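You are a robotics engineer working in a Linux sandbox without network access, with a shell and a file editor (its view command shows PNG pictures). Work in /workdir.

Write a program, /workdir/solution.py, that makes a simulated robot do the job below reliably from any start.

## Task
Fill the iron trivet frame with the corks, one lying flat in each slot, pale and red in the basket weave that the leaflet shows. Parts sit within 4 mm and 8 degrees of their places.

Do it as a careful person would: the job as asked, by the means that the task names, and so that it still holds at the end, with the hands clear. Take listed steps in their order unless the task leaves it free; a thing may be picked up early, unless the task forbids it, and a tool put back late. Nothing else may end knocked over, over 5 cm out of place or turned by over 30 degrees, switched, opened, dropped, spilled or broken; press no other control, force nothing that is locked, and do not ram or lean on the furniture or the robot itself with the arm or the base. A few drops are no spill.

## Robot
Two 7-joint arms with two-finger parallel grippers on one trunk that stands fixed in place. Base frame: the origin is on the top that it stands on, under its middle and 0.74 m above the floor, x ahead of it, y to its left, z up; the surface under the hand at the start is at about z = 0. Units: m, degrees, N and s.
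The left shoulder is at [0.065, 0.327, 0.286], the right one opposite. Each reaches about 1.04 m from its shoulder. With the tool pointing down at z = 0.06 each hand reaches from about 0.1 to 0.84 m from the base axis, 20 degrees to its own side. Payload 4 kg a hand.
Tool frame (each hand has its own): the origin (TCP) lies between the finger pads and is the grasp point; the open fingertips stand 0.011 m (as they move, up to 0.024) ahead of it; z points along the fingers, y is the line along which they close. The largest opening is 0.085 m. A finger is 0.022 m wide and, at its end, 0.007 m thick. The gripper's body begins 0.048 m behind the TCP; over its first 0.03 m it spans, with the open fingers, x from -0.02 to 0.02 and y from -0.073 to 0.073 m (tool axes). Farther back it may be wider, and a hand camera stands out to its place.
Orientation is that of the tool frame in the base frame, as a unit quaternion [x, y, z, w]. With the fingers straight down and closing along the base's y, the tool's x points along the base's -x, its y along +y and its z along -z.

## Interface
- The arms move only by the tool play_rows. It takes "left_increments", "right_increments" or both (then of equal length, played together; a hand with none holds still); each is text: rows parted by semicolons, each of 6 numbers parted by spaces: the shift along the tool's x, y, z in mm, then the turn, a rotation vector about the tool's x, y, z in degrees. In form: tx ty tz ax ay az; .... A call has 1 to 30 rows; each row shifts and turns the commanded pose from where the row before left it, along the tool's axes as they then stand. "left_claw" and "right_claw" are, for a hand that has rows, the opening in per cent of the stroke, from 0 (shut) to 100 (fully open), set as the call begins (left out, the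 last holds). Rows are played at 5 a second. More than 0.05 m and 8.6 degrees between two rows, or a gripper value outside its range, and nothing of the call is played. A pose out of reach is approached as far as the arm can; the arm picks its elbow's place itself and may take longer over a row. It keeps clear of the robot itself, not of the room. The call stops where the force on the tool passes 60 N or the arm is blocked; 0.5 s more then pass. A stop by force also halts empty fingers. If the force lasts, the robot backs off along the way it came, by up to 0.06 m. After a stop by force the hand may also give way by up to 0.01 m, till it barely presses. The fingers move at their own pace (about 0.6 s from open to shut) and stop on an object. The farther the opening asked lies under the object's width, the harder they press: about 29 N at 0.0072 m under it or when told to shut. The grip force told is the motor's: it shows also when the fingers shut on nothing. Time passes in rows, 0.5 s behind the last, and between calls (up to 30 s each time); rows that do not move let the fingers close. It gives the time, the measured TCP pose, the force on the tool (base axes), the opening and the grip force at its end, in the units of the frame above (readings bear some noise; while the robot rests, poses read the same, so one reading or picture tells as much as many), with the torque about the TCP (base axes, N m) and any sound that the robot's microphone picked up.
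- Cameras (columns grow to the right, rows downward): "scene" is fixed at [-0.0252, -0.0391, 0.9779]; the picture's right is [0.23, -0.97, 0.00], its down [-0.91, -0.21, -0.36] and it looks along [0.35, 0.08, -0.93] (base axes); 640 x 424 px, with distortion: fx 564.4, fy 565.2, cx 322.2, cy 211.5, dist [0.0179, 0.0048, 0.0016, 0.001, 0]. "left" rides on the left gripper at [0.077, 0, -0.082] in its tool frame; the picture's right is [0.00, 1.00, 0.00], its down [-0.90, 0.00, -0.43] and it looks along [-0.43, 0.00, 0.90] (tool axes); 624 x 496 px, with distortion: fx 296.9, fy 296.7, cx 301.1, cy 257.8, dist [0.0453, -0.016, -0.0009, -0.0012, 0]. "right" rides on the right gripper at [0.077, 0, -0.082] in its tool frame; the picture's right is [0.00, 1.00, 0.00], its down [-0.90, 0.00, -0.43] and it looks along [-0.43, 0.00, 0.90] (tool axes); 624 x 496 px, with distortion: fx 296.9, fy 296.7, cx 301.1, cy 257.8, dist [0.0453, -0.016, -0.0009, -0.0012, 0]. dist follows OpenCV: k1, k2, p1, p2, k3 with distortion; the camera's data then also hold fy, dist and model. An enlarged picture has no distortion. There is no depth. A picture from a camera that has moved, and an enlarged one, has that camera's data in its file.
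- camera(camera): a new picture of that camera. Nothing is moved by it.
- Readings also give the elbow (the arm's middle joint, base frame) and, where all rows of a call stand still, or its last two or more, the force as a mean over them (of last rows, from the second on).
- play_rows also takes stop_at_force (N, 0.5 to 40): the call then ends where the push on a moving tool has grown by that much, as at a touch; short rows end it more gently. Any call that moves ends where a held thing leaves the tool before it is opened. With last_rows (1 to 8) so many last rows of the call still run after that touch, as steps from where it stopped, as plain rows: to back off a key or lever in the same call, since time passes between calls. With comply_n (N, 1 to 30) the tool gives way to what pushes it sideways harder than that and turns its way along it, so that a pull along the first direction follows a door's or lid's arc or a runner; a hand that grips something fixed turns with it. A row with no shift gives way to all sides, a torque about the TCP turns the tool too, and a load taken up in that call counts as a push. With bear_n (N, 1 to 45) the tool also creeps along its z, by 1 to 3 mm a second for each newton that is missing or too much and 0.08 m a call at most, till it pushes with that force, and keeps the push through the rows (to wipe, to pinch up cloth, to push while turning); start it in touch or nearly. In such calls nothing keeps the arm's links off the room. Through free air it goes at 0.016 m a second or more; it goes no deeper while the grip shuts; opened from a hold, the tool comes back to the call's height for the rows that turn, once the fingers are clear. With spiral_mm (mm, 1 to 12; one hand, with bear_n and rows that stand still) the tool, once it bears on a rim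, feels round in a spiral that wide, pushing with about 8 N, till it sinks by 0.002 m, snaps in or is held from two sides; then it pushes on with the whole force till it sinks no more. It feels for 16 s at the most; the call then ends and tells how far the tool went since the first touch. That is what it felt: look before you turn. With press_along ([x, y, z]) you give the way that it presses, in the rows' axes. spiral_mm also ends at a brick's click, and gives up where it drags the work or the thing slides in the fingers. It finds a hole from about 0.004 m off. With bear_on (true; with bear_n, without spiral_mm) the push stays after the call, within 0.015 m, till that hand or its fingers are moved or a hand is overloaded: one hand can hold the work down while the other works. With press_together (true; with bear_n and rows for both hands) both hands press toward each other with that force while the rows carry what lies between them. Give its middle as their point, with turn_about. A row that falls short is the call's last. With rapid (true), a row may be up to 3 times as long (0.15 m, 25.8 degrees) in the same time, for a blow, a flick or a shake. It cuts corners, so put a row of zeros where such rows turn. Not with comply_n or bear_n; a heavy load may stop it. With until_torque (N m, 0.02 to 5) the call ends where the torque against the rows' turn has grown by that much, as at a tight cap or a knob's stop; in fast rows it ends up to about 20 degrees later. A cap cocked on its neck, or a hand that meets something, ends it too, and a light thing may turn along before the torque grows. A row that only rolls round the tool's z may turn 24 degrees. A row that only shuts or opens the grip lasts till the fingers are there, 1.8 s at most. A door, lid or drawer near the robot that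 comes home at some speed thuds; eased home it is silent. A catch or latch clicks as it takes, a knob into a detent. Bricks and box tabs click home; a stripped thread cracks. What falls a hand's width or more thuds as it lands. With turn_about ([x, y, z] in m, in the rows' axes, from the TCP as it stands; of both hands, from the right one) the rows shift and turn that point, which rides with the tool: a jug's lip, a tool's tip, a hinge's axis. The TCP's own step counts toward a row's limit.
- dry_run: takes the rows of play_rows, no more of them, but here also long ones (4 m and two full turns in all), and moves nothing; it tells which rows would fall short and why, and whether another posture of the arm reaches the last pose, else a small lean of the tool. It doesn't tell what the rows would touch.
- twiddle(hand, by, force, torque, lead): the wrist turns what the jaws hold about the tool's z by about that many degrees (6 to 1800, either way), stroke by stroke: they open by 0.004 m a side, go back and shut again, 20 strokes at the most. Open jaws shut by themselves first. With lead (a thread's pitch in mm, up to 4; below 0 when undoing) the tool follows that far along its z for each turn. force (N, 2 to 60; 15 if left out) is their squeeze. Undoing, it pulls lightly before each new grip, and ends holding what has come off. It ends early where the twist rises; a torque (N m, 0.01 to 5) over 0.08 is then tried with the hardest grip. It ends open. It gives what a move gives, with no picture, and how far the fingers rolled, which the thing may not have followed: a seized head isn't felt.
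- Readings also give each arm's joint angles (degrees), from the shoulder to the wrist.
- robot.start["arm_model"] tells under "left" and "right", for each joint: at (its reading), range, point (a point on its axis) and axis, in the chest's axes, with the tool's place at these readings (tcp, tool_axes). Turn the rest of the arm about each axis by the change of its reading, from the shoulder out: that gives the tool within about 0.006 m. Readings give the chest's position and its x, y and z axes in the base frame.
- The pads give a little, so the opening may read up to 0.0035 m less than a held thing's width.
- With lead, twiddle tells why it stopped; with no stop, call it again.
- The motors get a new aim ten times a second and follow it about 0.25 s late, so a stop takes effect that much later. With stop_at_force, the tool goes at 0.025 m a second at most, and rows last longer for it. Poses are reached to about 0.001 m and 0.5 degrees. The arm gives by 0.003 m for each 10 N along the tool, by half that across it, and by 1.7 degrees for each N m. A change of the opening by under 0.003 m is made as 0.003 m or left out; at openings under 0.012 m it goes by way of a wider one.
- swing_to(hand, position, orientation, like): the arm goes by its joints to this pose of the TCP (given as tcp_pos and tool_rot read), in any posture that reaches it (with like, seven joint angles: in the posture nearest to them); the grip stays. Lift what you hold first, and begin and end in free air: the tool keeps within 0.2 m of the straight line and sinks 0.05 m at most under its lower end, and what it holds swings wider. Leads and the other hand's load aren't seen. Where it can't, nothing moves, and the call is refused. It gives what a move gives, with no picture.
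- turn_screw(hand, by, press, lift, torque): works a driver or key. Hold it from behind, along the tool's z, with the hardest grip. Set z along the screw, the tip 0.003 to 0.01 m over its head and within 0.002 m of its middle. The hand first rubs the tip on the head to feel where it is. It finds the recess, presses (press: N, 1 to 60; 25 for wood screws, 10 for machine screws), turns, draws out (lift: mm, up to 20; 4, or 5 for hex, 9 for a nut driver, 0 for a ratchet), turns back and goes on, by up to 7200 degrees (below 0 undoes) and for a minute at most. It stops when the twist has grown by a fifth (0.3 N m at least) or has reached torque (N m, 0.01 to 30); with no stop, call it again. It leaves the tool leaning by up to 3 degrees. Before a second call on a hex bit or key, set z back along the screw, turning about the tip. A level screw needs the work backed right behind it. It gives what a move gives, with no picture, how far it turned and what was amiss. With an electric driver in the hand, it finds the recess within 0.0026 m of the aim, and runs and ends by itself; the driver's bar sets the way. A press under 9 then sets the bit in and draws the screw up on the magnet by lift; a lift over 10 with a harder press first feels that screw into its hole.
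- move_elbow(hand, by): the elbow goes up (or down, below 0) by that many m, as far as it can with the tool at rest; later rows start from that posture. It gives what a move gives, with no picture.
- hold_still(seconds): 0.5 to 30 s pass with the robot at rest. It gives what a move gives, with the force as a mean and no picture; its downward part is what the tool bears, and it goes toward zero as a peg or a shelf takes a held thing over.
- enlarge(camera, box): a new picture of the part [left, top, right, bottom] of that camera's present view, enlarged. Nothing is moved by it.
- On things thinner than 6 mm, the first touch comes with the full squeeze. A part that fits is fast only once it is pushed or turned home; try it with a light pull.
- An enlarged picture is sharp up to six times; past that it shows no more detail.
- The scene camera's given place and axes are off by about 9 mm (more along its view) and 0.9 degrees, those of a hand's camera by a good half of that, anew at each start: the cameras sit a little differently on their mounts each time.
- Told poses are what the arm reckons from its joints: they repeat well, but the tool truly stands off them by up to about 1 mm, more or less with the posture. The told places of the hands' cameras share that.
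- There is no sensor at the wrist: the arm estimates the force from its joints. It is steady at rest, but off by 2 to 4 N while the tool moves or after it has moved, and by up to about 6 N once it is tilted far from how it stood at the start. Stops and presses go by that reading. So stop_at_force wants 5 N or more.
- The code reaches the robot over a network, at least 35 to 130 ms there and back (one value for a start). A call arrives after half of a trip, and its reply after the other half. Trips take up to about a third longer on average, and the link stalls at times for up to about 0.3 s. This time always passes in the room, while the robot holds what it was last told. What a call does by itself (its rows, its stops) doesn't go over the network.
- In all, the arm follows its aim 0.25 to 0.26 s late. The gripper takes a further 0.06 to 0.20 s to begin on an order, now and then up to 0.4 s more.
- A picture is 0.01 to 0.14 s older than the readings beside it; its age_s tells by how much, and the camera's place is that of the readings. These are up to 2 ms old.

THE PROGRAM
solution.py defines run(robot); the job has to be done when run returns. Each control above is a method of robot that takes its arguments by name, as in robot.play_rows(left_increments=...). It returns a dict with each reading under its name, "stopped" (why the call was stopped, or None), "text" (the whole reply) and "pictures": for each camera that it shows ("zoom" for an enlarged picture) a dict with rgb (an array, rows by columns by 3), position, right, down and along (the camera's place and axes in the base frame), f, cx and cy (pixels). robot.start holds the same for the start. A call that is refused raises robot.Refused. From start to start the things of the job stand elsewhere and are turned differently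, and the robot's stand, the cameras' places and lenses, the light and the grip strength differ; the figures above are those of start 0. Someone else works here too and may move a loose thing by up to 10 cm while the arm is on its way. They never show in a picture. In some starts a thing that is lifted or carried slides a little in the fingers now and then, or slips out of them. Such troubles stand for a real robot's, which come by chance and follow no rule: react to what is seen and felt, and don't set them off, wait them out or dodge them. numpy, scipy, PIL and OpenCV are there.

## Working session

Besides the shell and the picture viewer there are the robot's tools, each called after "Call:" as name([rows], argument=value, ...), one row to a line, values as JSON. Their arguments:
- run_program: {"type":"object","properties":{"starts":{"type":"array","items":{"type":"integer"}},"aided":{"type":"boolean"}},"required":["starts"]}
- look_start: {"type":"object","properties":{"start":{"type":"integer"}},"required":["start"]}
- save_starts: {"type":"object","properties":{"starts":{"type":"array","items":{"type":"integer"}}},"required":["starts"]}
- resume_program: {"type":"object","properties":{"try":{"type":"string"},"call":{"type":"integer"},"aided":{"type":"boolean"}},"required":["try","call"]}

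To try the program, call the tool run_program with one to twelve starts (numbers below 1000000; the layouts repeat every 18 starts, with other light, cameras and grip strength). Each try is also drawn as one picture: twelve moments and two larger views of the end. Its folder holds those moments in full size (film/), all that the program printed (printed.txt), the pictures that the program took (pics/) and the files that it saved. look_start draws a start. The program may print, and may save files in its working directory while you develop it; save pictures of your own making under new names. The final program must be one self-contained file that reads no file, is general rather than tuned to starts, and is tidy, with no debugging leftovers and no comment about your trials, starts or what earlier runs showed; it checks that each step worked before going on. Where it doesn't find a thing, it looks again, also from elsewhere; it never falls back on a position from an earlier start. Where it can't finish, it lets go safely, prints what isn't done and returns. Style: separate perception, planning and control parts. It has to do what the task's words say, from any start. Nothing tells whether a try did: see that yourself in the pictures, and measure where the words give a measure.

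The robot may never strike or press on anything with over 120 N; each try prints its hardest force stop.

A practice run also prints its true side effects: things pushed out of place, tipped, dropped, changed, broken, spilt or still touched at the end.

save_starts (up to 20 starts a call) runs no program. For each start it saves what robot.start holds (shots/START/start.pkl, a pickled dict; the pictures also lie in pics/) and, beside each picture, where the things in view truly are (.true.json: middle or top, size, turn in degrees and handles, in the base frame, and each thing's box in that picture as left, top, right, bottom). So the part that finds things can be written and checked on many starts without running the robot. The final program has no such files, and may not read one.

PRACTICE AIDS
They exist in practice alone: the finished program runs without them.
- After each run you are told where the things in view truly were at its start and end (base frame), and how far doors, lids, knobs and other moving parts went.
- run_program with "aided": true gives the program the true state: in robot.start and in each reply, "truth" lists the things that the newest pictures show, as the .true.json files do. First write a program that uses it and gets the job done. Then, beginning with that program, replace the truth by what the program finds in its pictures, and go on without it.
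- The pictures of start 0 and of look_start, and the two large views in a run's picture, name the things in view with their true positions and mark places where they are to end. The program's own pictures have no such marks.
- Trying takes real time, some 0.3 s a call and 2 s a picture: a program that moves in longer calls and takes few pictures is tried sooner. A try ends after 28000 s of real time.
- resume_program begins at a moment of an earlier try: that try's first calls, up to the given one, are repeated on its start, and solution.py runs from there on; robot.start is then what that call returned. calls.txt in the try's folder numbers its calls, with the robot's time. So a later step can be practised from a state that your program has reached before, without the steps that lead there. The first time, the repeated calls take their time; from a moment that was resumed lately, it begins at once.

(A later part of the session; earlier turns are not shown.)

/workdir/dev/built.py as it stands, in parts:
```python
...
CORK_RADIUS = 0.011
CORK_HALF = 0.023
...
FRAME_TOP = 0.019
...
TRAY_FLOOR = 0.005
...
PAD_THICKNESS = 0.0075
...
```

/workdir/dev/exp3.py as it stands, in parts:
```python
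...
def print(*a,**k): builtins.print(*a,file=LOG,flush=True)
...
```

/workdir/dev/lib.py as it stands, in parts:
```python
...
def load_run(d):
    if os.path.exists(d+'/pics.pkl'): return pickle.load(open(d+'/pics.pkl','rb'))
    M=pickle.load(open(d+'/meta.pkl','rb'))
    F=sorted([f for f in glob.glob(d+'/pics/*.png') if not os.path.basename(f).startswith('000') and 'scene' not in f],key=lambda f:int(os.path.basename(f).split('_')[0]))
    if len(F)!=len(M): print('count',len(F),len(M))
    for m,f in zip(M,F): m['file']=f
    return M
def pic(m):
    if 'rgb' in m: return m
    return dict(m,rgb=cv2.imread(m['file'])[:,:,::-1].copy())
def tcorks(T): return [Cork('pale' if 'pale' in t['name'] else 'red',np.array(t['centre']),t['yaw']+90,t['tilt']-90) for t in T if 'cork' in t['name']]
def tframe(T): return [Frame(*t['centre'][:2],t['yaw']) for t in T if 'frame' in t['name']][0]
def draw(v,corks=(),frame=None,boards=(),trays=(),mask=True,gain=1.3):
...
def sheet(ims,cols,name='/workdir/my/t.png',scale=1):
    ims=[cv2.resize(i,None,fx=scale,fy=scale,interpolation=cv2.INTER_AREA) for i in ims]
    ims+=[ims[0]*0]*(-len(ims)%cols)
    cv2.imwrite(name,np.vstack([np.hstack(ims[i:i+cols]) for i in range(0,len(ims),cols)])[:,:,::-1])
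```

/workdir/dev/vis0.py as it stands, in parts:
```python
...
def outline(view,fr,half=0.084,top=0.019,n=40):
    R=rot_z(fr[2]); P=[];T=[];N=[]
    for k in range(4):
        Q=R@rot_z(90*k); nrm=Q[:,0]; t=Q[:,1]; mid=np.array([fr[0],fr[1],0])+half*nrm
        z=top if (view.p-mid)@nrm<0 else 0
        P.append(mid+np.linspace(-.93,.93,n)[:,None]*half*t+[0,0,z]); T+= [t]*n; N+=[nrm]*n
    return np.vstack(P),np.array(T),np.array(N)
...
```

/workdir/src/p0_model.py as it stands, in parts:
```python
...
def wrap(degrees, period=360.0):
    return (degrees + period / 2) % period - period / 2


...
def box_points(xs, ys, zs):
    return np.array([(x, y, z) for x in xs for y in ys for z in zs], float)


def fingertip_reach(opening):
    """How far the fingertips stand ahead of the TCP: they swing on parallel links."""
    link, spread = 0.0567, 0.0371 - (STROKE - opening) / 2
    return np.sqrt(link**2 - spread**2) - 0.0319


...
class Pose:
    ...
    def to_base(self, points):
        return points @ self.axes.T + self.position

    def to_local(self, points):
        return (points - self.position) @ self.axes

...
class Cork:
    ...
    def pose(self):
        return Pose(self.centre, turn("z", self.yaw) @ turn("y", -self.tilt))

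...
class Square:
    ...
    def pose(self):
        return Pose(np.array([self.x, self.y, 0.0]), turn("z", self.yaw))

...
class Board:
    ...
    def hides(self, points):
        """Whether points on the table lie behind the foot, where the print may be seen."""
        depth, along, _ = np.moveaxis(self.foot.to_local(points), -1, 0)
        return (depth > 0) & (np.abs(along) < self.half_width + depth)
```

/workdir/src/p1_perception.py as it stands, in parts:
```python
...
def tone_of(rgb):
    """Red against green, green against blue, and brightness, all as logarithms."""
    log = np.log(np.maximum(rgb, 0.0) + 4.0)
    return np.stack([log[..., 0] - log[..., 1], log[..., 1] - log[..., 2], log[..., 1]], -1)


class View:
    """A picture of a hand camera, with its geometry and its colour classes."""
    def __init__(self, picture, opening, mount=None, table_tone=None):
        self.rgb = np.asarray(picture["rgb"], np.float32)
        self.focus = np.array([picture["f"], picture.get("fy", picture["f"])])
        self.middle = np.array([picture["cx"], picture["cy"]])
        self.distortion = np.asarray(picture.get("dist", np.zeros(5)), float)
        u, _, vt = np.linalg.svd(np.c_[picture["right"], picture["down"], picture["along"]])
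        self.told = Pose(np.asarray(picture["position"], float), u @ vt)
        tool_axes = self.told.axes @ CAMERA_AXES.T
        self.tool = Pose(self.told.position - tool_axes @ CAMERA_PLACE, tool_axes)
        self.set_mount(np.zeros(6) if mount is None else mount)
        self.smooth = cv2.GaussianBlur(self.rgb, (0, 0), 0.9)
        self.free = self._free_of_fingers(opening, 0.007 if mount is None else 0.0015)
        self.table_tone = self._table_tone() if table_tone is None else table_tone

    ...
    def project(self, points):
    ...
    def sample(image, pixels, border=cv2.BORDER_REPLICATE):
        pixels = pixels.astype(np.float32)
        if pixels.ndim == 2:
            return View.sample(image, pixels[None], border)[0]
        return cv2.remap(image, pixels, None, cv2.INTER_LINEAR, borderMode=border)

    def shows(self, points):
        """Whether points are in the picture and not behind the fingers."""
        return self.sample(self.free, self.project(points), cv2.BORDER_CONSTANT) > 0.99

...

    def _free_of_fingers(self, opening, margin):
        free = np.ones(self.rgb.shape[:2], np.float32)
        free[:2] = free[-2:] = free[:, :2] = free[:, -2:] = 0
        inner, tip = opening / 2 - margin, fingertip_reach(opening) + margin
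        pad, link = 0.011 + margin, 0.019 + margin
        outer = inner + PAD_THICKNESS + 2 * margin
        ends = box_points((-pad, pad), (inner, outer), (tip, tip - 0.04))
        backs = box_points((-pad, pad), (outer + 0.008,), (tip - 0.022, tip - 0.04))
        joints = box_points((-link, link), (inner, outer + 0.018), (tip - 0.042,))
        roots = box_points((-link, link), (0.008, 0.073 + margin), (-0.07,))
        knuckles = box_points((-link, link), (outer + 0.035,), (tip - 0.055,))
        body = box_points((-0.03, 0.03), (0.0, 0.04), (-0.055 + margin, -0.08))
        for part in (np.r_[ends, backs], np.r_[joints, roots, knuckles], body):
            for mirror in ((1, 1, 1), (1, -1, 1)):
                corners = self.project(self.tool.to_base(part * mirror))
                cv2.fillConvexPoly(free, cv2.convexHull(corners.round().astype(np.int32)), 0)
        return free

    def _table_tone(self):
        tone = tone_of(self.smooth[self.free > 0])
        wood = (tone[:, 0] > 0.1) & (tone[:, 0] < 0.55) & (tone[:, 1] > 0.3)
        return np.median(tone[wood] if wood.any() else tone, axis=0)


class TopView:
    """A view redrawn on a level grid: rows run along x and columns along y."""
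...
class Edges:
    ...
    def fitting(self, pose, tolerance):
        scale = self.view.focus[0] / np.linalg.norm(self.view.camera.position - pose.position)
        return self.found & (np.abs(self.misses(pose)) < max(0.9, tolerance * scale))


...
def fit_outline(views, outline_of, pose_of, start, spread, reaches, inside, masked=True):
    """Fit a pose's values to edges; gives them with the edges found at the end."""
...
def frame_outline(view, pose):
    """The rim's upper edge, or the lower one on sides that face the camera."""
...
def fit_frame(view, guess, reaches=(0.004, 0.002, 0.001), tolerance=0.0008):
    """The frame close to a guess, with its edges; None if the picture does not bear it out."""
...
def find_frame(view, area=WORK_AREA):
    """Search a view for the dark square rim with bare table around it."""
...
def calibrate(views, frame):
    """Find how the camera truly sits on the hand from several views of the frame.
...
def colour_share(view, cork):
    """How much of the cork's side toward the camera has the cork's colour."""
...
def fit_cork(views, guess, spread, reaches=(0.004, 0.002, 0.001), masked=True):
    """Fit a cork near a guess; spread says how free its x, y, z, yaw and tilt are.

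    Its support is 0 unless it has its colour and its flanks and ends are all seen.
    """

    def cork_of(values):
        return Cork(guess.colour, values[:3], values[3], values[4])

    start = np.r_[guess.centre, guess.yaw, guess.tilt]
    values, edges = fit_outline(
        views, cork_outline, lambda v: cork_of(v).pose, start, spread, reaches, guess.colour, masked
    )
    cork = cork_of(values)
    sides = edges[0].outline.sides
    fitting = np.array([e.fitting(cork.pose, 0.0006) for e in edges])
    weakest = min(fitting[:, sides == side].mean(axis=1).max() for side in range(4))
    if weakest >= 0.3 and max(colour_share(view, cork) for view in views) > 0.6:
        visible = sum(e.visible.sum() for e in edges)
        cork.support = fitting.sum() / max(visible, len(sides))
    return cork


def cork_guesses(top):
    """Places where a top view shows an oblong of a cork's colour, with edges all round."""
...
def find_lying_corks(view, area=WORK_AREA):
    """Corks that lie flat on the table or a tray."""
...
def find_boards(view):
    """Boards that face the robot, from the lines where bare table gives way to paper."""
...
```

```bash
cd /workdir; cat dev/lib.py; cat dev/t5.py; cat dev/base.py; cat dev/exp2.py; cat dev/exp3.py
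```

```text
import glob,pickle,os,sys,time,json,numpy as np,cv2
src=''.join(open(f).read() for f in sorted(glob.glob('/workdir/src/p*.py')))
open('/workdir/dev/built.py','w').write(src)
from built import *
np.set_printoptions(precision=2,suppress=True,linewidth=200)
def load_run(d):
    if os.path.exists(d+'/pics.pkl'): return pickle.load(open(d+'/pics.pkl','rb'))
    M=pickle.load(open(d+'/meta.pkl','rb'))
    F=sorted([f for f in glob.glob(d+'/pics/*.png') if not os.path.basename(f).startswith('000') and 'scene' not in f],key=lambda f:int(os.path.basename(f).split('_')[0]))
    if len(F)!=len(M): print('count',len(F),len(M))
    for m,f in zip(M,F): m['file']=f
    return M
def pic(m):
    if 'rgb' in m: return m
    return dict(m,rgb=cv2.imread(m['file'])[:,:,::-1].copy())
def tcorks(T): return [Cork('pale' if 'pale' in t['name'] else 'red',np.array(t['centre']),t['yaw']+90,t['tilt']-90) for t in T if 'cork' in t['name']]
def tframe(T): return [Frame(*t['centre'][:2],t['yaw']) for t in T if 'frame' in t['name']][0]
def draw(v,corks=(),frame=None,boards=(),trays=(),mask=True,gain=1.3):
    im=np.clip(v.rgb*gain,0,255).astype(np.uint8).copy()
    if mask:
        cv2.drawContours(im,cv2.findContours((v.free>0).astype(np.uint8),cv2.RETR_LIST,cv2.CHAIN_APPROX_NONE)[0],-1,(0,128,255),1)
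    def dots(P,c):
        for u in v.project(P): cv2.circle(im,tuple(int(k) for k in np.round(u*16)),8,c,-1,cv2.LINE_AA,4)
    for c in corks: dots(c.pose.to_base(cork_outline(v,c.pose).points),(0,255,255) if c.colour=='pale' else (0,255,0))
    if frame: dots(frame.pose.to_base(frame_outline(v,frame.pose).points),(255,0,255))
    for b in boards: dots(b.foot.to_base(box_points([0],np.linspace(-1,1,80)*b.half_width,[0])),(255,0,0))
    for t in trays:
        s=np.linspace(-1,1,30)*TRAY_HALF; dots(t.pose.to_base(np.r_[box_points(s,(-TRAY_HALF,TRAY_HALF),[0.01]),box_points((-TRAY_HALF,TRAY_HALF),s,[0.01])]),(255,255,0))
    return im
def sheet(ims,cols,name='/workdir/my/t.png',scale=1):
    ims=[cv2.resize(i,None,fx=scale,fy=scale,interpolation=cv2.INTER_AREA) for i in ims]
    ims+=[ims[0]*0]*(-len(ims)%cols)
    cv2.imwrite(name,np.vstack([np.hstack(ims[i:i+cols]) for i in range(0,len(ims),cols)])[:,:,::-1])
from lib import *
ims=[]
for d in sorted(glob.glob('../runs/006_*')):
    M=load_run(d)
    for m in M:
        if m['tag']!='survey': continue
        v=View(pic(m),m['width']); t=time.time()
        f=find_frame(v); t1=time.time(); C=find_lying_corks(v); t2=time.time(); B=find_boards(v); Tr=find_trays(v); t3=time.time()
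        tf=tframe(m['truth'])
        print(d[-8:],m['hand'],f and np.array([(f.x-tf.x)*1e3,(f.y-tf.y)*1e3,wrap(f.yaw-tf.yaw,180)]),len(C),np.array([c.support for c in C]).min() if C else 0,len(B),len(Tr),np.array([t1-t,t2-t1,t3-t2]))
        ims.append(draw(v,C,f,B,Tr))
sheet(ims[:6],3)
import time, pickle
import numpy as np, cv2
from scipy.spatial.transform import Rotation as Rot

UP=np.array([0,0,1.])
def rot_z(d): return Rot.from_euler('z',d,degrees=True).as_matrix()
def rot_y(d): return Rot.from_euler('y',d,degrees=True).as_matrix()
def wrap(a,period=360.): return (a+period/2)%period-period/2
def tool_axes(yaw,lean=0): return rot_z(yaw)@np.diag([-1.,1,-1])@rot_y(lean)
L1,L2,L3=0.4208,0.3143,0.3095
LIM=np.array([175,126,175,145,175,117,175.])
def postures(hand,p,R,swivels=np.arange(-60,61,10)):
    sg=1 if hand=='left' else -1
    S=np.array([0.06,0.33*sg,0.2858])
    W=p-L3*R[:,2]; d=np.linalg.norm(W-S); u=(W-S)/d
    if not abs(L1-L2)<d<L1+L2: return []
    a=(L1*L1-L2*L2+d*d)/(2*d); h=np.sqrt(L1*L1-a*a)
    n=UP-u*u[2]; n/=np.linalg.norm(n); m=np.cross(u,n)
    out=[]
    for s in np.radians(swivels):
        E=S+a*u+h*(np.cos(s)*n+np.sin(s)*m)
        z3=(E-S)/L1; z5=(W-E)/L2; y=np.cross(z3,z5); y/=np.linalg.norm(y)
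        q4=np.degrees(np.arccos(z3@z5))
        A=np.c_[np.cross(y,z3),y,z3]; B=np.c_[np.cross(y,z5),y,z5]
        e=Rot.from_matrix(A).as_euler('ZYZ',degrees=True)
        w=Rot.from_matrix(B.T@R@rot_z(180)).as_euler('ZYZ',degrees=True)
        for f1 in (0,1):
            for f2 in (0,1):
                e1=e if not f1 else np.array([e[0]+180,-e[1],e[2]+180])
                w1=w if not f2 else np.array([w[0]+180,-w[1],w[2]+180])
                q=wrap(np.array([-sg*e1[0],e1[1],sg*e1[2],q4,sg*w1[0],w1[1],sg*w1[2]]))
                out.append((np.degrees(s),f1,f2,q,E))
    return out
def best_posture(hand,p,R):
    best=None
    for s,f1,f2,q,E in postures(hand,p,R):
        mg=LIM-np.abs(q)
        if mg[3]<1 or np.delete(mg,3).min()<8: continue
        c=abs(s)/30+3*f1+3*f2+np.maximum(0,30-np.delete(mg,3)).sum()/15
        if best is None or c<best[0]: best=(c,q)
    return best
class Arm:
    def __init__(s,robot,hand):
        s.robot,s.hand=robot,hand; s.r=robot.start; s.cmd=s.pose()
    def get(s,k): return s.r[s.hand+'_'+k]
    def pose(s): return np.array(s.get('tcp_pos')),Rot.from_quat(s.get('tool_rot')).as_matrix()
    def rows(s,way,step=0.04,ang=8):
        p0,R0=s.cmd; out=[]
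        for p1,R1 in way:
            rv=Rot.from_matrix(R0.T@R1).as_rotvec()
            n=int(max(1,np.ceil(np.linalg.norm(p1-p0)/step),np.ceil(np.degrees(np.linalg.norm(rv))/ang)))
            R=R0
            for i in range(n):
                out.append(' '.join('%.3f'%v for v in (*(R.T@(p1-p0)/n*1000),*np.degrees(rv/n))))
                R=R@Rot.from_rotvec(rv/n).as_matrix()
            p0,R0=p1,R1
        return out
    def go(s,*way,claw=None,step=0.04,**k):
        rows=s.rows(way,step)
        if claw is not None: k[s.hand+'_claw']=claw
        for i in range(0,len(rows),30):
            s.r=s.robot.play_rows(**{s.hand+'_increments':';'.join(rows[i:i+30])},**k)
        s.cmd=way[-1]
        s.report('go')
        if s.r['stopped']: s.cmd=s.pose()
    def report(s,tag):
        p,R=s.pose()
        print(tag,s.hand,'t',s.r['clock'],'err mm',np.round((p-s.cmd[0])*1e3,1),'deg',np.round(Rot.from_matrix(R@s.cmd[1].T).as_rotvec(degrees=True),2),'q',s.get('joint angles'),'F',s.get('contact_force'),'w',s.get('width'),s.get('gripper_force'),s.r['stopped'])
    def swing(s,p,R):
        b=best_posture(s.hand,p,R)
        if b is None: print('no posture',p); return False
        try:
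            s.r=s.robot.swing_to(hand=s.hand,position=[float(v) for v in p],orientation=[float(v) for v in Rot.from_matrix(R).as_quat()],like=[float(v) for v in b[1]])
        except s.robot.Refused as e:
            print('refused',e); return False
        s.cmd=(p,R); print('   want',np.round(b[1])); s.report('swing'); return True
    def shot(s,box=None):
        q=s.robot.camera(camera=s.hand) if box is None else s.robot.enlarge(camera=s.hand,box=box)
        pic=dict(list(q['pictures'].values())[0]); pic['tool']=s.pose(); pic['hand']=s.hand; pic['width']=s.get('width'); pic['truth']=q.get('truth'); pic['cmd']=s.cmd
        return pic
CAM=np.array([0.077,0,-0.082])
def look_pose(target,yaw,lean,dist):
    R=tool_axes(yaw,lean); along=R@np.array([-0.43,0,0.903])
    return np.array(target)-dist*along-R@CAM,R
def slots(fr):
    out=[]
    for row in (-1,0,1):
        for col in (-1,0,1):
            pale=(row+col)%2==0
            for s in (-1,1):
                loc=np.array([col*0.052+(0 if pale else s*0.013),row*0.052+(s*0.013 if pale else 0),0.022])
                out.append(('pale' if pale else 'red',rot_z(fr[2])@loc+[fr[0],fr[1],0],fr[2]+(0 if pale else 90)))
    return out
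def pcost(hand,p,R):
    best=None
    for s,f1,f2,q,E in postures(hand,p,R,np.arange(-40,41,20)):
        if f1 or f2: continue
        mg=LIM-np.abs(q)
        if mg[3]<2.5 or np.delete(mg,3).min()<10: continue
        c=abs(s)/30+np.maximum(0,35-np.delete(mg,3)).sum()/15+max(0,6-mg[3])/3+max(0,22-q[5])/10
        if best is None or c<best[0]: best=(c,q)
    return best
def options(hand,c,ang,d,leans,lc):
    out=[]
    for flip in (0,180):
        for lean in leans:
            yaw=wrap(ang-90+flip); R=tool_axes(yaw,lean); p=c-(0.022-d)*R[:,2]
            b=pcost(hand,p,R); b2=pcost(hand,p+[0,0,0.07],R)
            if b is None or b2 is None: continue
            out.append((b[0]+abs(lean)*lc*(2 if lean<0 else 1)+max(0,abs(yaw)-110)/15,yaw,lean,b[1]))
    return sorted(out,key=lambda o:o[0])
def run(robot):
    T=robot.start['truth']
    fr=[t for t in T if 'frame' in t['name']][0]; fr=(*fr['centre'][:2],fr['yaw'])
    corks=[('pale' if 'pale' in t['name'] else 'red',np.array(t['centre']),t['yaw']+90) for t in T if 'cork' in t['name']]
    A={h:Arm(robot,h) for h in ('left','right')}; pics=[]
    def park(h):
        sg=1 if h=='left' else -1
        A[h].swing(np.array([0.36,0.50*sg,0.28]),tool_axes(110*sg,0))
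    def shot(tag,a,**k):
        p=a.shot(**k); p['tag']=tag; p['truth']=None; pics.append(p)
    park('left'); cur='right'
    for k,(col,sc,sa) in enumerate(slots(fr)):
        cand=[]
        for i,(cc,c,ang) in enumerate(corks):
            if cc!=col: continue
            for h in A:
                if (h=='left')!=(c[1]>fr[1]): continue
                for o in options(h,c,ang,0,(-20,-10,0,10,20,30,38,45),0.03)[:3]:
                    cand.append((o[0]+(5 if h!=cur else 0),i,h,o))
        if not cand: print('no cork',k); continue
        _,i,h,(_,yaw,lean,q)=min(cand,key=lambda o:o[0]); cc,c,ang=corks.pop(i); a=A[h]
        if h!=cur: park(cur); cur=h
        d=(0,-0.002,0.002)[k%3]
        print('=== slot',k,col,sc.round(4),sa,'cork',c,'yaw',yaw,'lean',lean,'d',d)
        R=tool_axes(yaw,lean); p=c-(0.022-d)*R[:,2]
        if not a.swing(p+0.07*UP,R): continue
        a.go((p+0.07*UP,R),claw=69); shot(f'{k} hover',a)
        a.go((p+0.012*UP,R),(p,R),step=0.015)
        a.go((p,R),claw=44)
        a.go((p+0.04*UP,R),step=0.02); shot(f'{k} lifted',a)
        done=False
        for _,y2,l2,q2 in options(h,sc,sa,d,(-10,0,10,20,30),0.1):
            R2=tool_axes(y2,l2); p2=sc-(0.022-d)*R2[:,2]
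            for turn in sorted((wrap(y2-yaw),wrap(y2-yaw)-360*np.sign(wrap(y2-yaw))),key=abs):
                way=[]
                for t in (0.25,0.5,0.75,1):
                    Rt=tool_axes(yaw+turn*t,lean+(l2-lean)*t); ct=c+(sc-c)*t; ct[2]=0.056
                    way.append((ct-(0.022-d)*Rt[:,2],Rt))
                rr=robot.dry_run(**{h+'_increments':';'.join(a.rows(way+[(p2,R2)],0.08,30))})
                print('  dry',y2,l2,turn,rr['text'][:150])
                if 'every row' in rr['text']: done=True; break
            if done: break
        if not done: print('no way'); break
        a.go(*way,step=0.03); shot(f'{k} over',a); shot(f'{k} overzoom',a,box=[200,230,400,390])
        z=max(0.0225,0.0305+d)-0.022
        a.go((p2+(z+0.008)*UP,R2),(p2+z*UP,R2),step=0.01); shot(f'{k} low',a)
        a.go((p2+z*UP,R2),claw=61)
        a.go((p2+0.07*UP,R2)); shot(f'{k} after',a)
        tr=robot.camera(camera='scene')['truth']
        near=min((t for t in tr if 'cork' in t['name']),key=lambda t:np.linalg.norm(np.array(t['centre'])-sc))
        print('RESULT',k,np.round((np.array(near['centre'])-sc)*1e3,1),wrap(near['yaw']+90-sa,180),near['tilt'],[ (t['centre'],t['yaw']) for t in tr if 'frame' in t['name']])
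    park(cur)
    pickle.dump(pics,open('pics.pkl','wb'))
    print('\n'*3+'.'*1500)
import builtins
LOG=open('log.txt','w')
def print(*a,**k): builtins.print(*a,file=LOG,flush=True)
def run(robot):
    A={h:Arm(robot,h) for h in ('left','right')}; pics=[]
    def shot(tag,a,**k):
        p=a.shot(**k); p['tag']=tag; p.pop('rgb'); pics.append(p); pickle.dump(pics,open('meta.pkl','wb')); watch(p['truth'],tag); return p['truth']
    state={'T':robot.start['truth'],'own':None}
    def watch(T,tag):
        if len(T)!=len(state['T']): print('LEN',len(T),tag); return
        for i,(a,b) in enumerate(zip(state['T'],T)):
            if i!=state['own'] and (np.linalg.norm(np.array(a['centre'])-b['centre'])>0.0025 or abs(wrap(a['yaw']-b['yaw']))>3): print('MOVED',tag,i,a,b)
        state['T']=T
    def frame():
        fr=state['T'][0]; return (*fr['centre'][:2],fr['yaw'])
    def park(h):
        sg=1 if h=='left' else -1
        A[h].swing(np.array([0.36,0.50*sg,0.28]),tool_axes(110*sg,0))
    far=frame()[1]>0.3
    park('right'); park('left')
    for h in (('left',) if far else ('left','right')):
        a=A[h]; sg=1 if h=='left' else -1
        a.swing(*look_pose([0.33,0.5 if sg>0 else -0.1,0],90*sg,20,0.48)); shot('survey',a)
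        c=np.array([*frame()[:2],0.01]); s2=-sg if far else sg
        for yaw,lean,dist,off in ((0,15,0.25,0.03),(45*s2,20,0.34,0.02),(90*s2,0,0.22,0.03)):
            if a.swing(*look_pose(c-rot_z(yaw)@np.array([-off,0,0]),yaw,lean,dist)): shot('cal',a)
        if h=='left' and not far: park(h)
    cur='left' if far else 'right'; used=set()
    for k in range(18):
        col,sc,sa=slots(frame())[k]; fr=frame()
        cand=[]
        for i,t in enumerate(state['T']):
            if 'cork' not in t['name'] or i in used or ('pale' in t['name'])!=(col=='pale') or abs(t['tilt']-90)>5: continue
            c=np.array(t['centre']); h='left' if far or c[1]>fr[1] else 'right'
            for o in options(h,c,t['yaw']+90,0,(-20,-10,0,10,20,30,38,45),0.03)[:1]:
                cand.append((o[0]+(5 if h!=cur else 0),i,h,o))
        if not cand: print('no cork',k); continue
        _,i,h,(_,yaw,lean,q)=min(cand,key=lambda o:o[0]); used.add(i); a=A[h]; c=np.array(state['T'][i]['centre'])
        if h!=cur: park(cur); cur=h
        d=0.0
        print('=== slot',k,col,sc.round(4),sa,'cork',i,c,'yaw',yaw,'lean',lean,'d',d)
        R=tool_axes(yaw,lean); p=c-(0.022-d)*R[:,2]; state['own']=None
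        if not a.swing(p+0.07*UP,R): continue
        a.go((p+0.07*UP,R),claw=69); T=shot(f'{k} hover',a)
        if np.linalg.norm(T[i]['centre']-c)>0.003: used.discard(i); continue
        state['own']=i
        def inhand(T,tag):
            P,Rr=a.pose(); print('INHAND',k,tag,np.round(Rr.T@(T[i]['centre']-P)*1e3,1),T[i]['tilt'],a.get('width'),a.r['stopped'],T[i]['centre'])
        a.go((p+0.012*UP,R),(p,R),step=0.015)
        a.go((p,R),claw=44)
        a.go((p+0.04*UP,R),step=0.02); inhand(shot(f'{k} lifted',a),'lift')
        done=False; col,sc,sa=slots(frame())[k]
        for _,y2,l2,q2 in options(h,sc,sa,d,(-10,0,10,20,30),0.1):
            R2=tool_axes(y2,l2); p2=sc-(0.022-d)*R2[:,2]
            for turn in sorted((wrap(y2-yaw),wrap(y2-yaw)-360*np.sign(wrap(y2-yaw))),key=abs):
                way=[]
                for t in (0.25,0.5,0.75,1):
                    Rt=tool_axes(yaw+turn*t,lean+(l2-lean)*t); ct=c+(sc-c)*t; ct[2]=0.056
                    way.append((ct-(0.022-d)*Rt[:,2],Rt))
                rr=robot.dry_run(**{h+'_increments':';'.join(a.rows(way+[(p2,R2)],0.08,30))})
                print('  dry',y2,l2,turn,rr['text'][:150])
                if 'every row' in rr['text']: done=True; break
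            if done: break
        if not done:
            print('no way'); a.go((p,R)); a.go((p,R),claw=69); a.go((p+0.07*UP,R)); continue
        a.go(*way,step=0.03); inhand(shot(f'{k} over',a),'over')
        if a.get('width')<0.042:
            print('LOST',a.r['text']); robot.hold_still(seconds=2); inhand(shot(f'{k} lost',a),'lost'); a.go((a.cmd[0]+0.06*UP,a.cmd[1]),claw=100); shot(f'{k} lost2',a); used.discard(i); continue
        col,sc,sa=slots(frame())[k]; R2=tool_axes(y2+wrap(sa-90-y2,180),l2); p2=sc-(0.022-d)*R2[:,2]
        z=0.0305+d-0.022
        a.go((p2+0.034*UP,R2),(p2+(z+0.008)*UP,R2),(p2+z*UP,R2),step=0.01); inhand(shot(f'{k} low',a),'low')
        a.go((p2+z*UP,R2),claw=61)
        a.go((p2+0.07*UP,R2)); T=shot(f'{k} after',a)
        print('RESULT',k,np.round((np.array(T[i]['centre'])-sc)*1e3,1),wrap(T[i]['yaw']+90-sa,180),T[i]['tilt'])
    park(cur)
```

```bash
cd /workdir/dev; cat > t6.py <<'EOF'
from lib import *
d=sys.argv[1]; hand=sys.argv[2]
M=load_run('../runs/006_start'+d)
m=[m for m in M if m['tag']=='survey' and m['hand']==hand][0]
v=View(pic(m),m['width'])
top = TopView(v, TRAY_FLOOR + CORK_RADIUS, 0.0015)
G=cork_guesses(top)
print(len(G), v.camera.position)
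T=tcorks(m['truth'])
for t in T:
    if not v.shows(t.centre[None])[0]: continue
    g=min(G,key=lambda g:np.linalg.norm(g.centre-t.centre))
    c=fit_cork([v],g,(0.006, 0.006, 0.0003, 10.0, 0.05), (0.006, 0.003, 0.0015))
    values, edges = fit_outline([v], cork_outline, lambda x: Cork(g.colour,x[:3],x[3],x[4]).pose, np.r_[g.centre,g.yaw,g.tilt], (0.006, 0.006, 0.0003, 10.0, 0.05), (0.006, 0.003, 0.0015), g.colour, True)
    e=edges[0]; f=e.fitting(c.pose,0.0006)
    print(t.colour,g.colour,(g.centre-t.centre)*1e3,round(wrap(g.yaw-t.yaw,180)),round(g.support,2),'fit',(c.centre-t.centre)*1e3,round(c.support,2),np.array([e.found[e.outline.sides==s].mean() for s in range(4)]),np.array([f[e.outline.sides==s].mean() for s in range(4)]),round(colour_share(v,c),2))
sheet([draw(v,G)],1,scale=2)
EOF
python3 t6.py 1 right
```

```text
43 [ 0.33 -0.05  0.48]
pale pale [  2. -14.   0.] 1 0.89 fit [ -0.61 -13.13   0.02] 0.92 [1.  1.  0.6 1. ] [1.  1.  0.6 1. ] 1.0
red red [ 2. -2.  0.] 6 0.77 fit [-0.96 -4.66 -0.01] 0.83 [1.  1.  0.5 1. ] [1.   0.81 0.4  1.  ] 1.0
red red [ 3. -3.  0.] 1 0.75 fit [ 0.94 -5.47 -0.01] 0.92 [1. 1. 1. 1.] [1.  1.  1.  0.6] 1.0
pale pale [ -3. -10.   0.] 4 0.71 fit [-1.43 -9.99  0.01] 1.0 [1. 1. 1. 1.] [1. 1. 1. 1.] 1.0
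red red [-1.  2.  0.] 3 0.6 fit [-1.7   5.05  0.  ] 0.0 [0.94 0.94 0.   0.8 ] [0.88 0.88 0.   0.7 ] 0.78
pale pale [23. 58.  0.] -1 0.9 fit [22.9  59.19  0.02] 0.96 [1.  1.  0.9 1. ] [1.  1.  0.8 1. ] 1.0
red red [ -2. -16.   0.] 0 0.58 fit [ -4.17 -12.63   0.01] 0.88 [0.62 1.   1.   1.  ] [0.62 1.   1.   1.  ] 1.0
pale pale [ -2. -13.   0.] -1 0.9 fit [ -2.1  -11.81   0.02] 0.96 [1.  1.  0.9 1. ] [1.  1.  0.8 1. ] 1.0
red red [ -3. -10.   0.] -6 0.81 fit [ -3.08 -10.68   0.02] 1.0 [1. 1. 1. 1.] [1. 1. 1. 1.] 1.0
```

View /workdir/my/t.png

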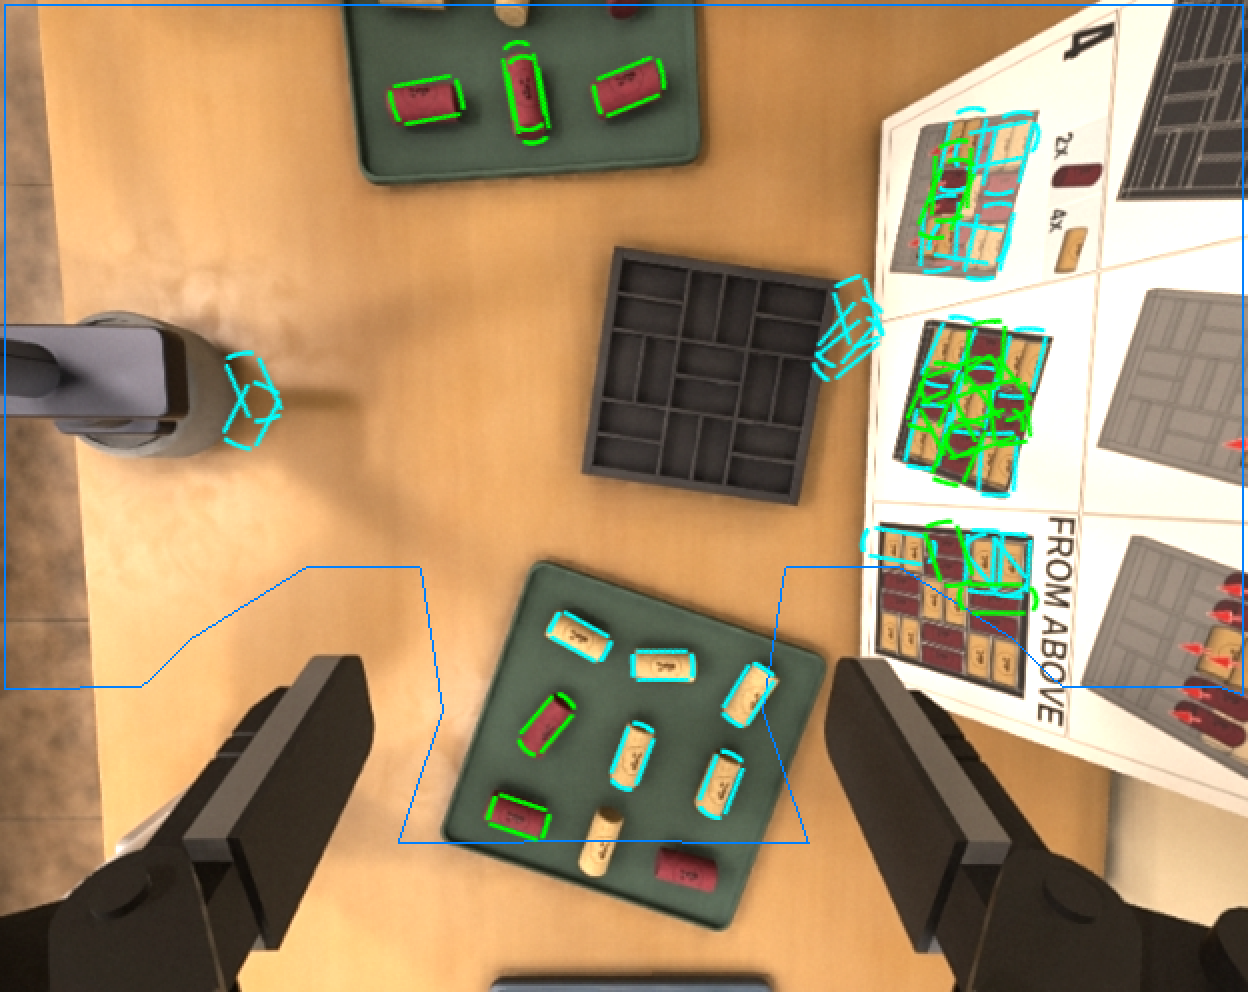

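```bash
cd /workdir; python3 - <<'EOF'
p='src/p1_perception.py'; s=open(p).read()
a=s.index('    def _free_of_fingers'); b=s.index('    def _table_tone')
s=s[:a]+'''    def _free_of_fingers(self, opening, margin):
        free = np.ones(self.rgb.shape[:2], np.float32)
        free[:2] = free[-2:] = free[:, :2] = free[:, -2:] = 0
        inner, tip = opening / 2 - margin, fingertip_reach(opening) + margin
        outer = opening / 2 + PAD_THICKNESS + margin
        pad, link = 0.011 + margin, 0.0175 + margin
        fingers = np.r_[
            box_points((-pad, pad), (inner, outer), (tip, tip - 0.04)),
            box_points((-pad, pad), (outer + 0.008,), (tip - 0.022, tip - 0.04)),
        ]
        links = np.r_[
            box_points((-link, link), (inner, outer + 0.014), (tip - 0.044,)),
            box_points((-link, link), (0.012, 0.073 + margin), (-0.07,)),
            box_points((-link, link), (outer + 0.03,), (tip - 0.058,)),
        ]
        for part in (fingers, links):
            for mirror in ((1, 1, 1), (1, -1, 1)):
                corners = self.project(self.tool.to_base(part * mirror))
                cv2.fillConvexPoly(free, cv2.convexHull(corners.round().astype(np.int32)), 0)
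        return free

'''+s[b:]
s=s.replace("0.007 if mount is None else 0.0015","0.004 if mount is None else 0.0012")
s=s.replace('''    weakest = min(fitting[:, sides == side].mean(axis=1).max() for side in range(4))
    if weakest >= 0.3 and''','''    shares = np.array([fitting[:, sides == side].mean(axis=1) for side in range(4)])
    for i, view in enumerate(views):  # an end that faces the camera may lie in deep shadow
        lengthwise = cork.pose.to_local(view.camera.position)[0]
        if abs(lengthwise) > 2 * CORK_HALF:
            shares[2 if lengthwise > 0 else 3, i] = 1.0
    if shares.max(axis=1).min() >= 0.3 and''')
open(p,'w').write(s)
EOF
cd dev; cat > t7.py <<'EOF'
from lib import *
cal={}
for d in sorted(glob.glob('../runs/006_*')):
    M=load_run(d)
    for h in ('left','right'):
        S=[m for m in M if m['tag']=='survey' and m['hand']==h]
        if not S: continue
        sv=View(pic(S[0]),S[0]['width']); f=find_frame(sv); tf=tframe(S[0]['truth'])
        C=find_lying_corks(sv); B=find_boards(sv); C=[c for c in C if not any(b.hides(c.centre) for b in B)]
        V=[View(pic(m),m['width'],None,sv.table_tone) for m in M if m['tag']=='cal' and m['hand']==h]
        if f is None: f=tf; print('no frame in survey')
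        t=time.time(); r=calibrate(V,f)
        if r is None: print(d,h,'FAILED'); continue
        mt,f2=r; cal[d,h]=(mt,sv.table_tone,f2)
        print(d[-8:],h,len(C),len(V),mt[:3]*1e3,mt[3:],np.array([(f2.x-tf.x)*1e3,(f2.y-tf.y)*1e3,wrap(f2.yaw-tf.yaw,180)]),round(time.time()-t,2))
pickle.dump(cal,open('cal6.pkl','wb'))
EOF
python3 t7.py
```

```text
no frame in survey
../runs/006_start1 left FAILED
6_start1 right 12 3 [ 2.05  1.   -5.06] [ 0.93 -0.59  1.38] [-4.68 -4.29 -1.32] 0.16
no frame in survey
../runs/006_start12 left FAILED
../runs/006_start12 right FAILED
no frame in survey
../runs/006_start13 left FAILED
../runs/006_start13 right FAILED
no frame in survey
../runs/006_start14 left FAILED
_start14 right 11 3 [-1.63  2.37 -9.99] [-0.1   0.44 -0.11] [-0.98 -1.2   0.15] 0.13
../runs/006_start3 left FAILED
```

```bash
cd /workdir/dev; cat > t8.py <<'EOF'
from lib import *
ims=[]
for d,h in (('1','left'),('12','right'),('3','left')):
    M=load_run('../runs/006_start'+d)
    S=[m for m in M if m['tag']=='survey' and m['hand']==h]
    sv=View(pic(S[0]),S[0]['width']); tf=tframe(S[0]['truth'])
    V=[View(pic(m),m['width'],None,sv.table_tone) for m in M if m['tag']=='cal' and m['hand']==h]
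    for v in V:
        r=fit_frame(v, tf, (0.014, 0.009, 0.006, 0.005), 0.005)
        print(d,h,r and (r[0],tf,r[1].found.sum(),r[1].visible.sum()))
        im=draw(v,[],r[0] if r else tf)
        if r:
            for u in r[1].pixels[r[1].found]: cv2.circle(im,tuple(int(k) for k in np.round(u*16)),12,(0,255,0),-1,cv2.LINE_AA,4)
        ims.append(im)
sheet(ims,3)
EOF
python3 t8.py
```

```text
1 left None
1 left None
1 left None
12 right (Frame(x=np.float64(0.22934955498276294), y=np.float64(0.002739102238768304), yaw=np.float64(88.34938724508596)), Frame(x=0.232, y=0.002, yaw=89.0), np.int64(109), np.int64(136))
12 right (Frame(x=np.float64(0.23066283924568648), y=np.float64(0.003550681659308445), yaw=np.float64(89.15630400043672)), Frame(x=0.232, y=0.002, yaw=89.0), np.int64(122), np.int64(144))
12 right (Frame(x=np.float64(0.22914546512065648), y=np.float64(-0.005807503004885889), yaw=np.float64(88.67559131326443)), Frame(x=0.232, y=0.002, yaw=89.0), np.int64(59), np.int64(127))
3 left (Frame(x=np.float64(0.3238668758625908), y=np.float64(0.5028713905295206), yaw=np.float64(-89.83312759879995)), Frame(x=0.325, y=0.501, yaw=-90.0), np.int64(61), np.int64(134))
3 left (Frame(x=np.float64(0.32520253295722035), y=np.float64(0.5036792699067877), yaw=np.float64(-89.8159443141005)), Frame(x=0.325, y=0.501, yaw=-90.0), np.int64(91), np.int64(144))
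3 left (Frame(x=np.float64(0.317852882662005), y=np.float64(0.49371804800752145), yaw=np.float64(-90.0670156178396)), Frame(x=0.325, y=0.501, yaw=-90.0), np.int64(58), np.int64(127))
```

View /workdir/my/t.png

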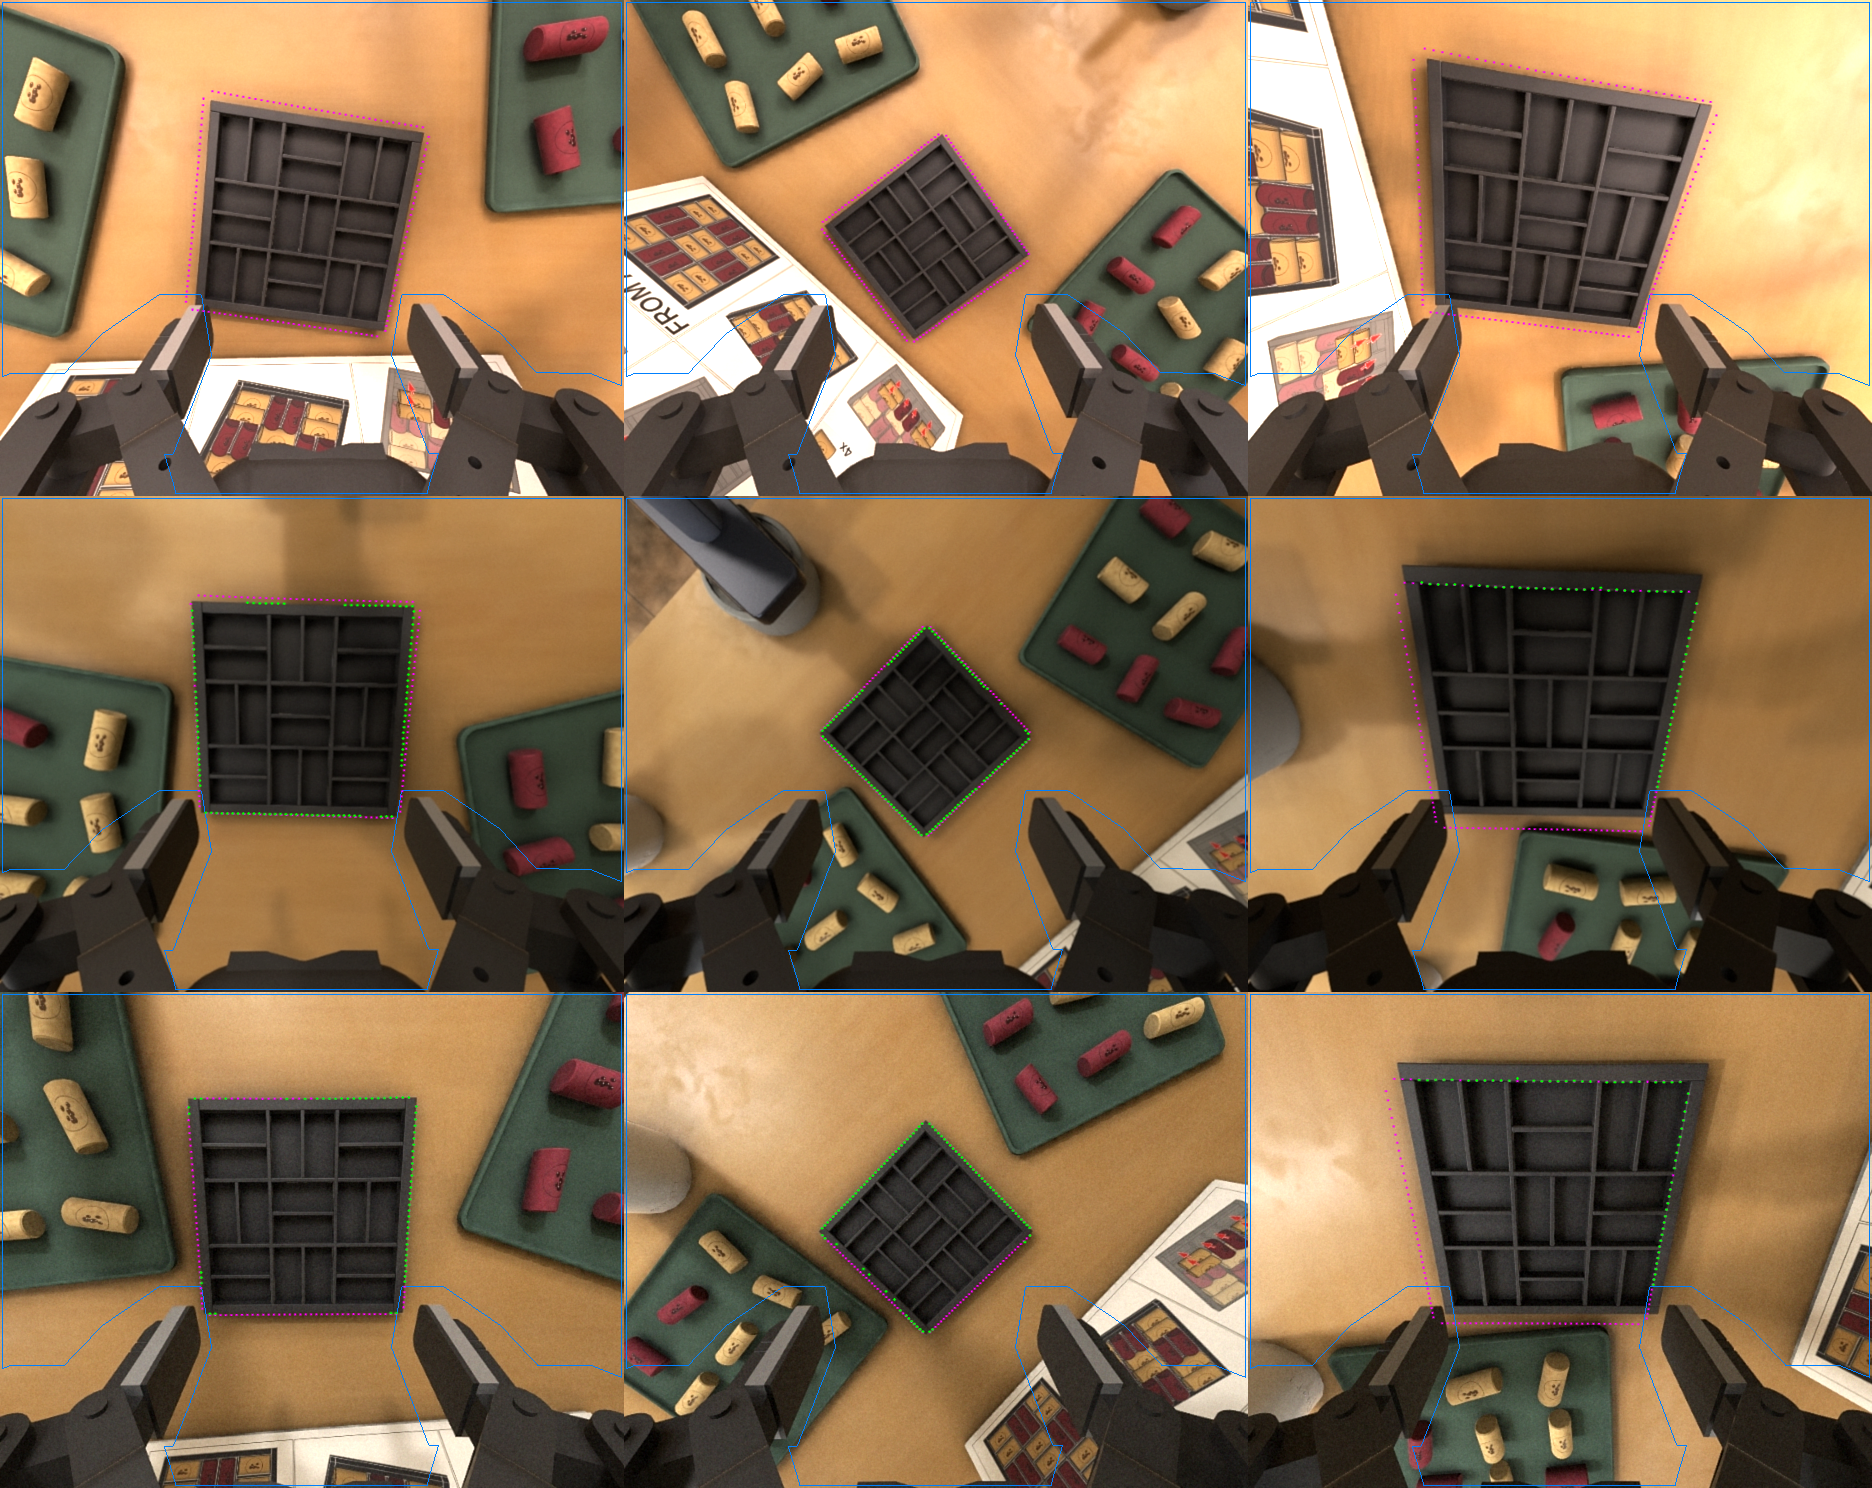

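```bash
cd /workdir/dev; cat > t9.py <<'EOF'
from lib import *
for d,h in (('1','left'),('1','right'),('12','right'),('12','left'),('3','left'),('13','left'),('13','right'),('14','left'),('14','right')):
    M=load_run('../runs/006_start'+d)
    print(d,h)
    for m in [m for m in M if m['hand']==h][:12]:
        v=View(pic(m),m['width']); tf=tframe(m['truth'])
        o=frame_outline(v,tf.pose); P=o.points.copy(); P[:,2]=FRAME_TOP
        def tone(k):
            Q=tf.pose.to_base(P+k*o.outward); s=v.shows(Q)
            return np.median(tone_of(v.sample(v.smooth,v.project(Q)))[s],0) if s.sum()>20 else None
        if m['tag'] in('survey','cal') or 'after' in m['tag']: print('  ',m['tag'],v.table_tone,'in',tone(-0.02),'out',tone(0.015))
EOF
python3 t9.py
```

```text
1 left
   survey [0.35 0.47 4.77] in None out None
   cal [0.34 0.46 4.89] in [0.15 0.07 3.73] out [0.35 0.47 4.85]
   cal [0.32 0.42 4.88] in [0.14 0.07 3.75] out [0.36 0.49 4.78]
   cal [0.33 0.44 5.03] in [0.14 0.07 3.78] out [0.36 0.48 4.97]
   7 after [0.35 0.49 4.77] in [0.26 0.09 3.91] out [0.37 0.5  4.79]
1 right
   survey [0.31 0.45 4.87] in [0.1  0.06 3.66] out [0.33 0.49 4.71]
   cal [0.31 0.46 4.81] in [0.11 0.07 3.73] out [0.32 0.46 4.74]
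   cal [0.32 0.46 4.76] in [0.11 0.07 3.67] out [0.33 0.48 4.66]
   cal [0.3  0.43 4.77] in [0.1  0.06 3.79] out [0.32 0.45 4.7 ]
   0 after [0.32 0.47 4.69] in [0.1  0.06 3.95] out [0.3  0.41 4.74]
12 right
   survey [0.29 0.5  4.51] in [0.07 0.09 3.37] out [0.3  0.52 4.36]
   cal [0.3  0.52 4.58] in [0.07 0.09 3.36] out [0.31 0.53 4.48]
   cal [0.29 0.5  4.53] in [0.07 0.09 3.31] out [0.3  0.52 4.41]
   cal [0.3  0.51 4.47] in [0.07 0.1  3.07] out [0.3  0.52 4.37]
   0 after [0.3  0.52 4.52] in [0.08 0.09 3.41] out [0.31 0.53 4.49]
12 left
   survey [0.28 0.4  4.45] in None out None
   cal [0.33 0.54 4.66] in [0.12 0.13 3.44] out [0.34 0.54 4.56]
   cal [0.33 0.53 4.63] in [0.12 0.13 3.34] out [0.34 0.54 4.45]
   cal [0.34 0.55 4.6 ] in [0.12 0.12 3.28] out [0.34 0.56 4.54]
   7 after [0.33 0.53 4.63] in [0.19 0.16 3.66] out [0.34 0.56 4.53]
3 left
   survey [0.28 0.47 4.63] in [0.05 0.05 3.52] out [0.28 0.48 4.53]
   cal [0.28 0.47 4.65] in [0.06 0.06 3.54] out [0.28 0.46 4.6 ]
   cal [0.28 0.47 4.63] in [0.06 0.06 3.5 ] out [0.28 0.47 4.52]
   cal [0.27 0.46 4.7 ] in [0.07 0.07 3.47] out [0.27 0.44 4.64]
   0 after [0.28 0.47 4.8 ] in [0.07 0.06 3.44] out [0.28 0.47 4.55]
13 left
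   survey [0.27 0.4  4.39] in None out None
   cal [0.28 0.45 4.51] in [0.08 0.06 3.32] out [0.29 0.47 4.38]
   cal [0.28 0.44 4.57] in [0.08 0.06 3.39] out [0.3  0.48 4.42]
   cal [0.28 0.43 4.57] in [0.08 0.07 3.31] out [0.29 0.47 4.42]
   7 after [0.27 0.44 4.31] in [0.18 0.07 3.49] out [0.28 0.43 4.24]
13 right
   survey [0.26 0.42 4.78] in [0.05 0.02 3.45] out [0.28 0.44 4.6 ]
   cal [0.25 0.4  4.89] in [0.05 0.03 3.62] out [0.26 0.41 4.9 ]
   cal [0.26 0.41 4.75] in [0.05 0.03 3.54] out [0.27 0.43 4.65]
   cal [0.25 0.39 4.74] in [0.04 0.02 3.6 ] out [0.25 0.39 4.73]
   0 after [0.27 0.42 4.88] in [0.07 0.05 3.38] out [0.27 0.42 4.68]
14 left
   survey [0.29 0.43 4.51] in None out [0.33 0.55 3.72]
   cal [0.3  0.47 4.62] in [0.1  0.06 3.32] out [0.3  0.47 4.54]
   cal [0.29 0.46 4.68] in [0.09 0.05 3.43] out [0.31 0.46 4.58]
   cal [0.3  0.47 4.65] in [0.1  0.06 3.29] out [0.31 0.49 4.52]
   7 after [0.31 0.47 4.41] in [0.18 0.09 3.83] out [0.31 0.47 4.42]
14 right
   survey [0.26 0.41 4.72] in [ 0.06 -0.01  3.34] out [0.3  0.45 4.44]
   cal [0.28 0.44 4.61] in [0.08 0.02 3.12] out [0.28 0.43 4.61]
   cal [0.28 0.43 4.55] in [0.07 0.01 3.33] out [0.28 0.43 4.58]
   cal [0.28 0.43 4.64] in [0.07 0.01 3.21] out [0.27 0.43 4.67]
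   0 after [0.28 0.43 4.48] in [0.07 0.03 3.54] out [0.29 0.4  4.12]
```

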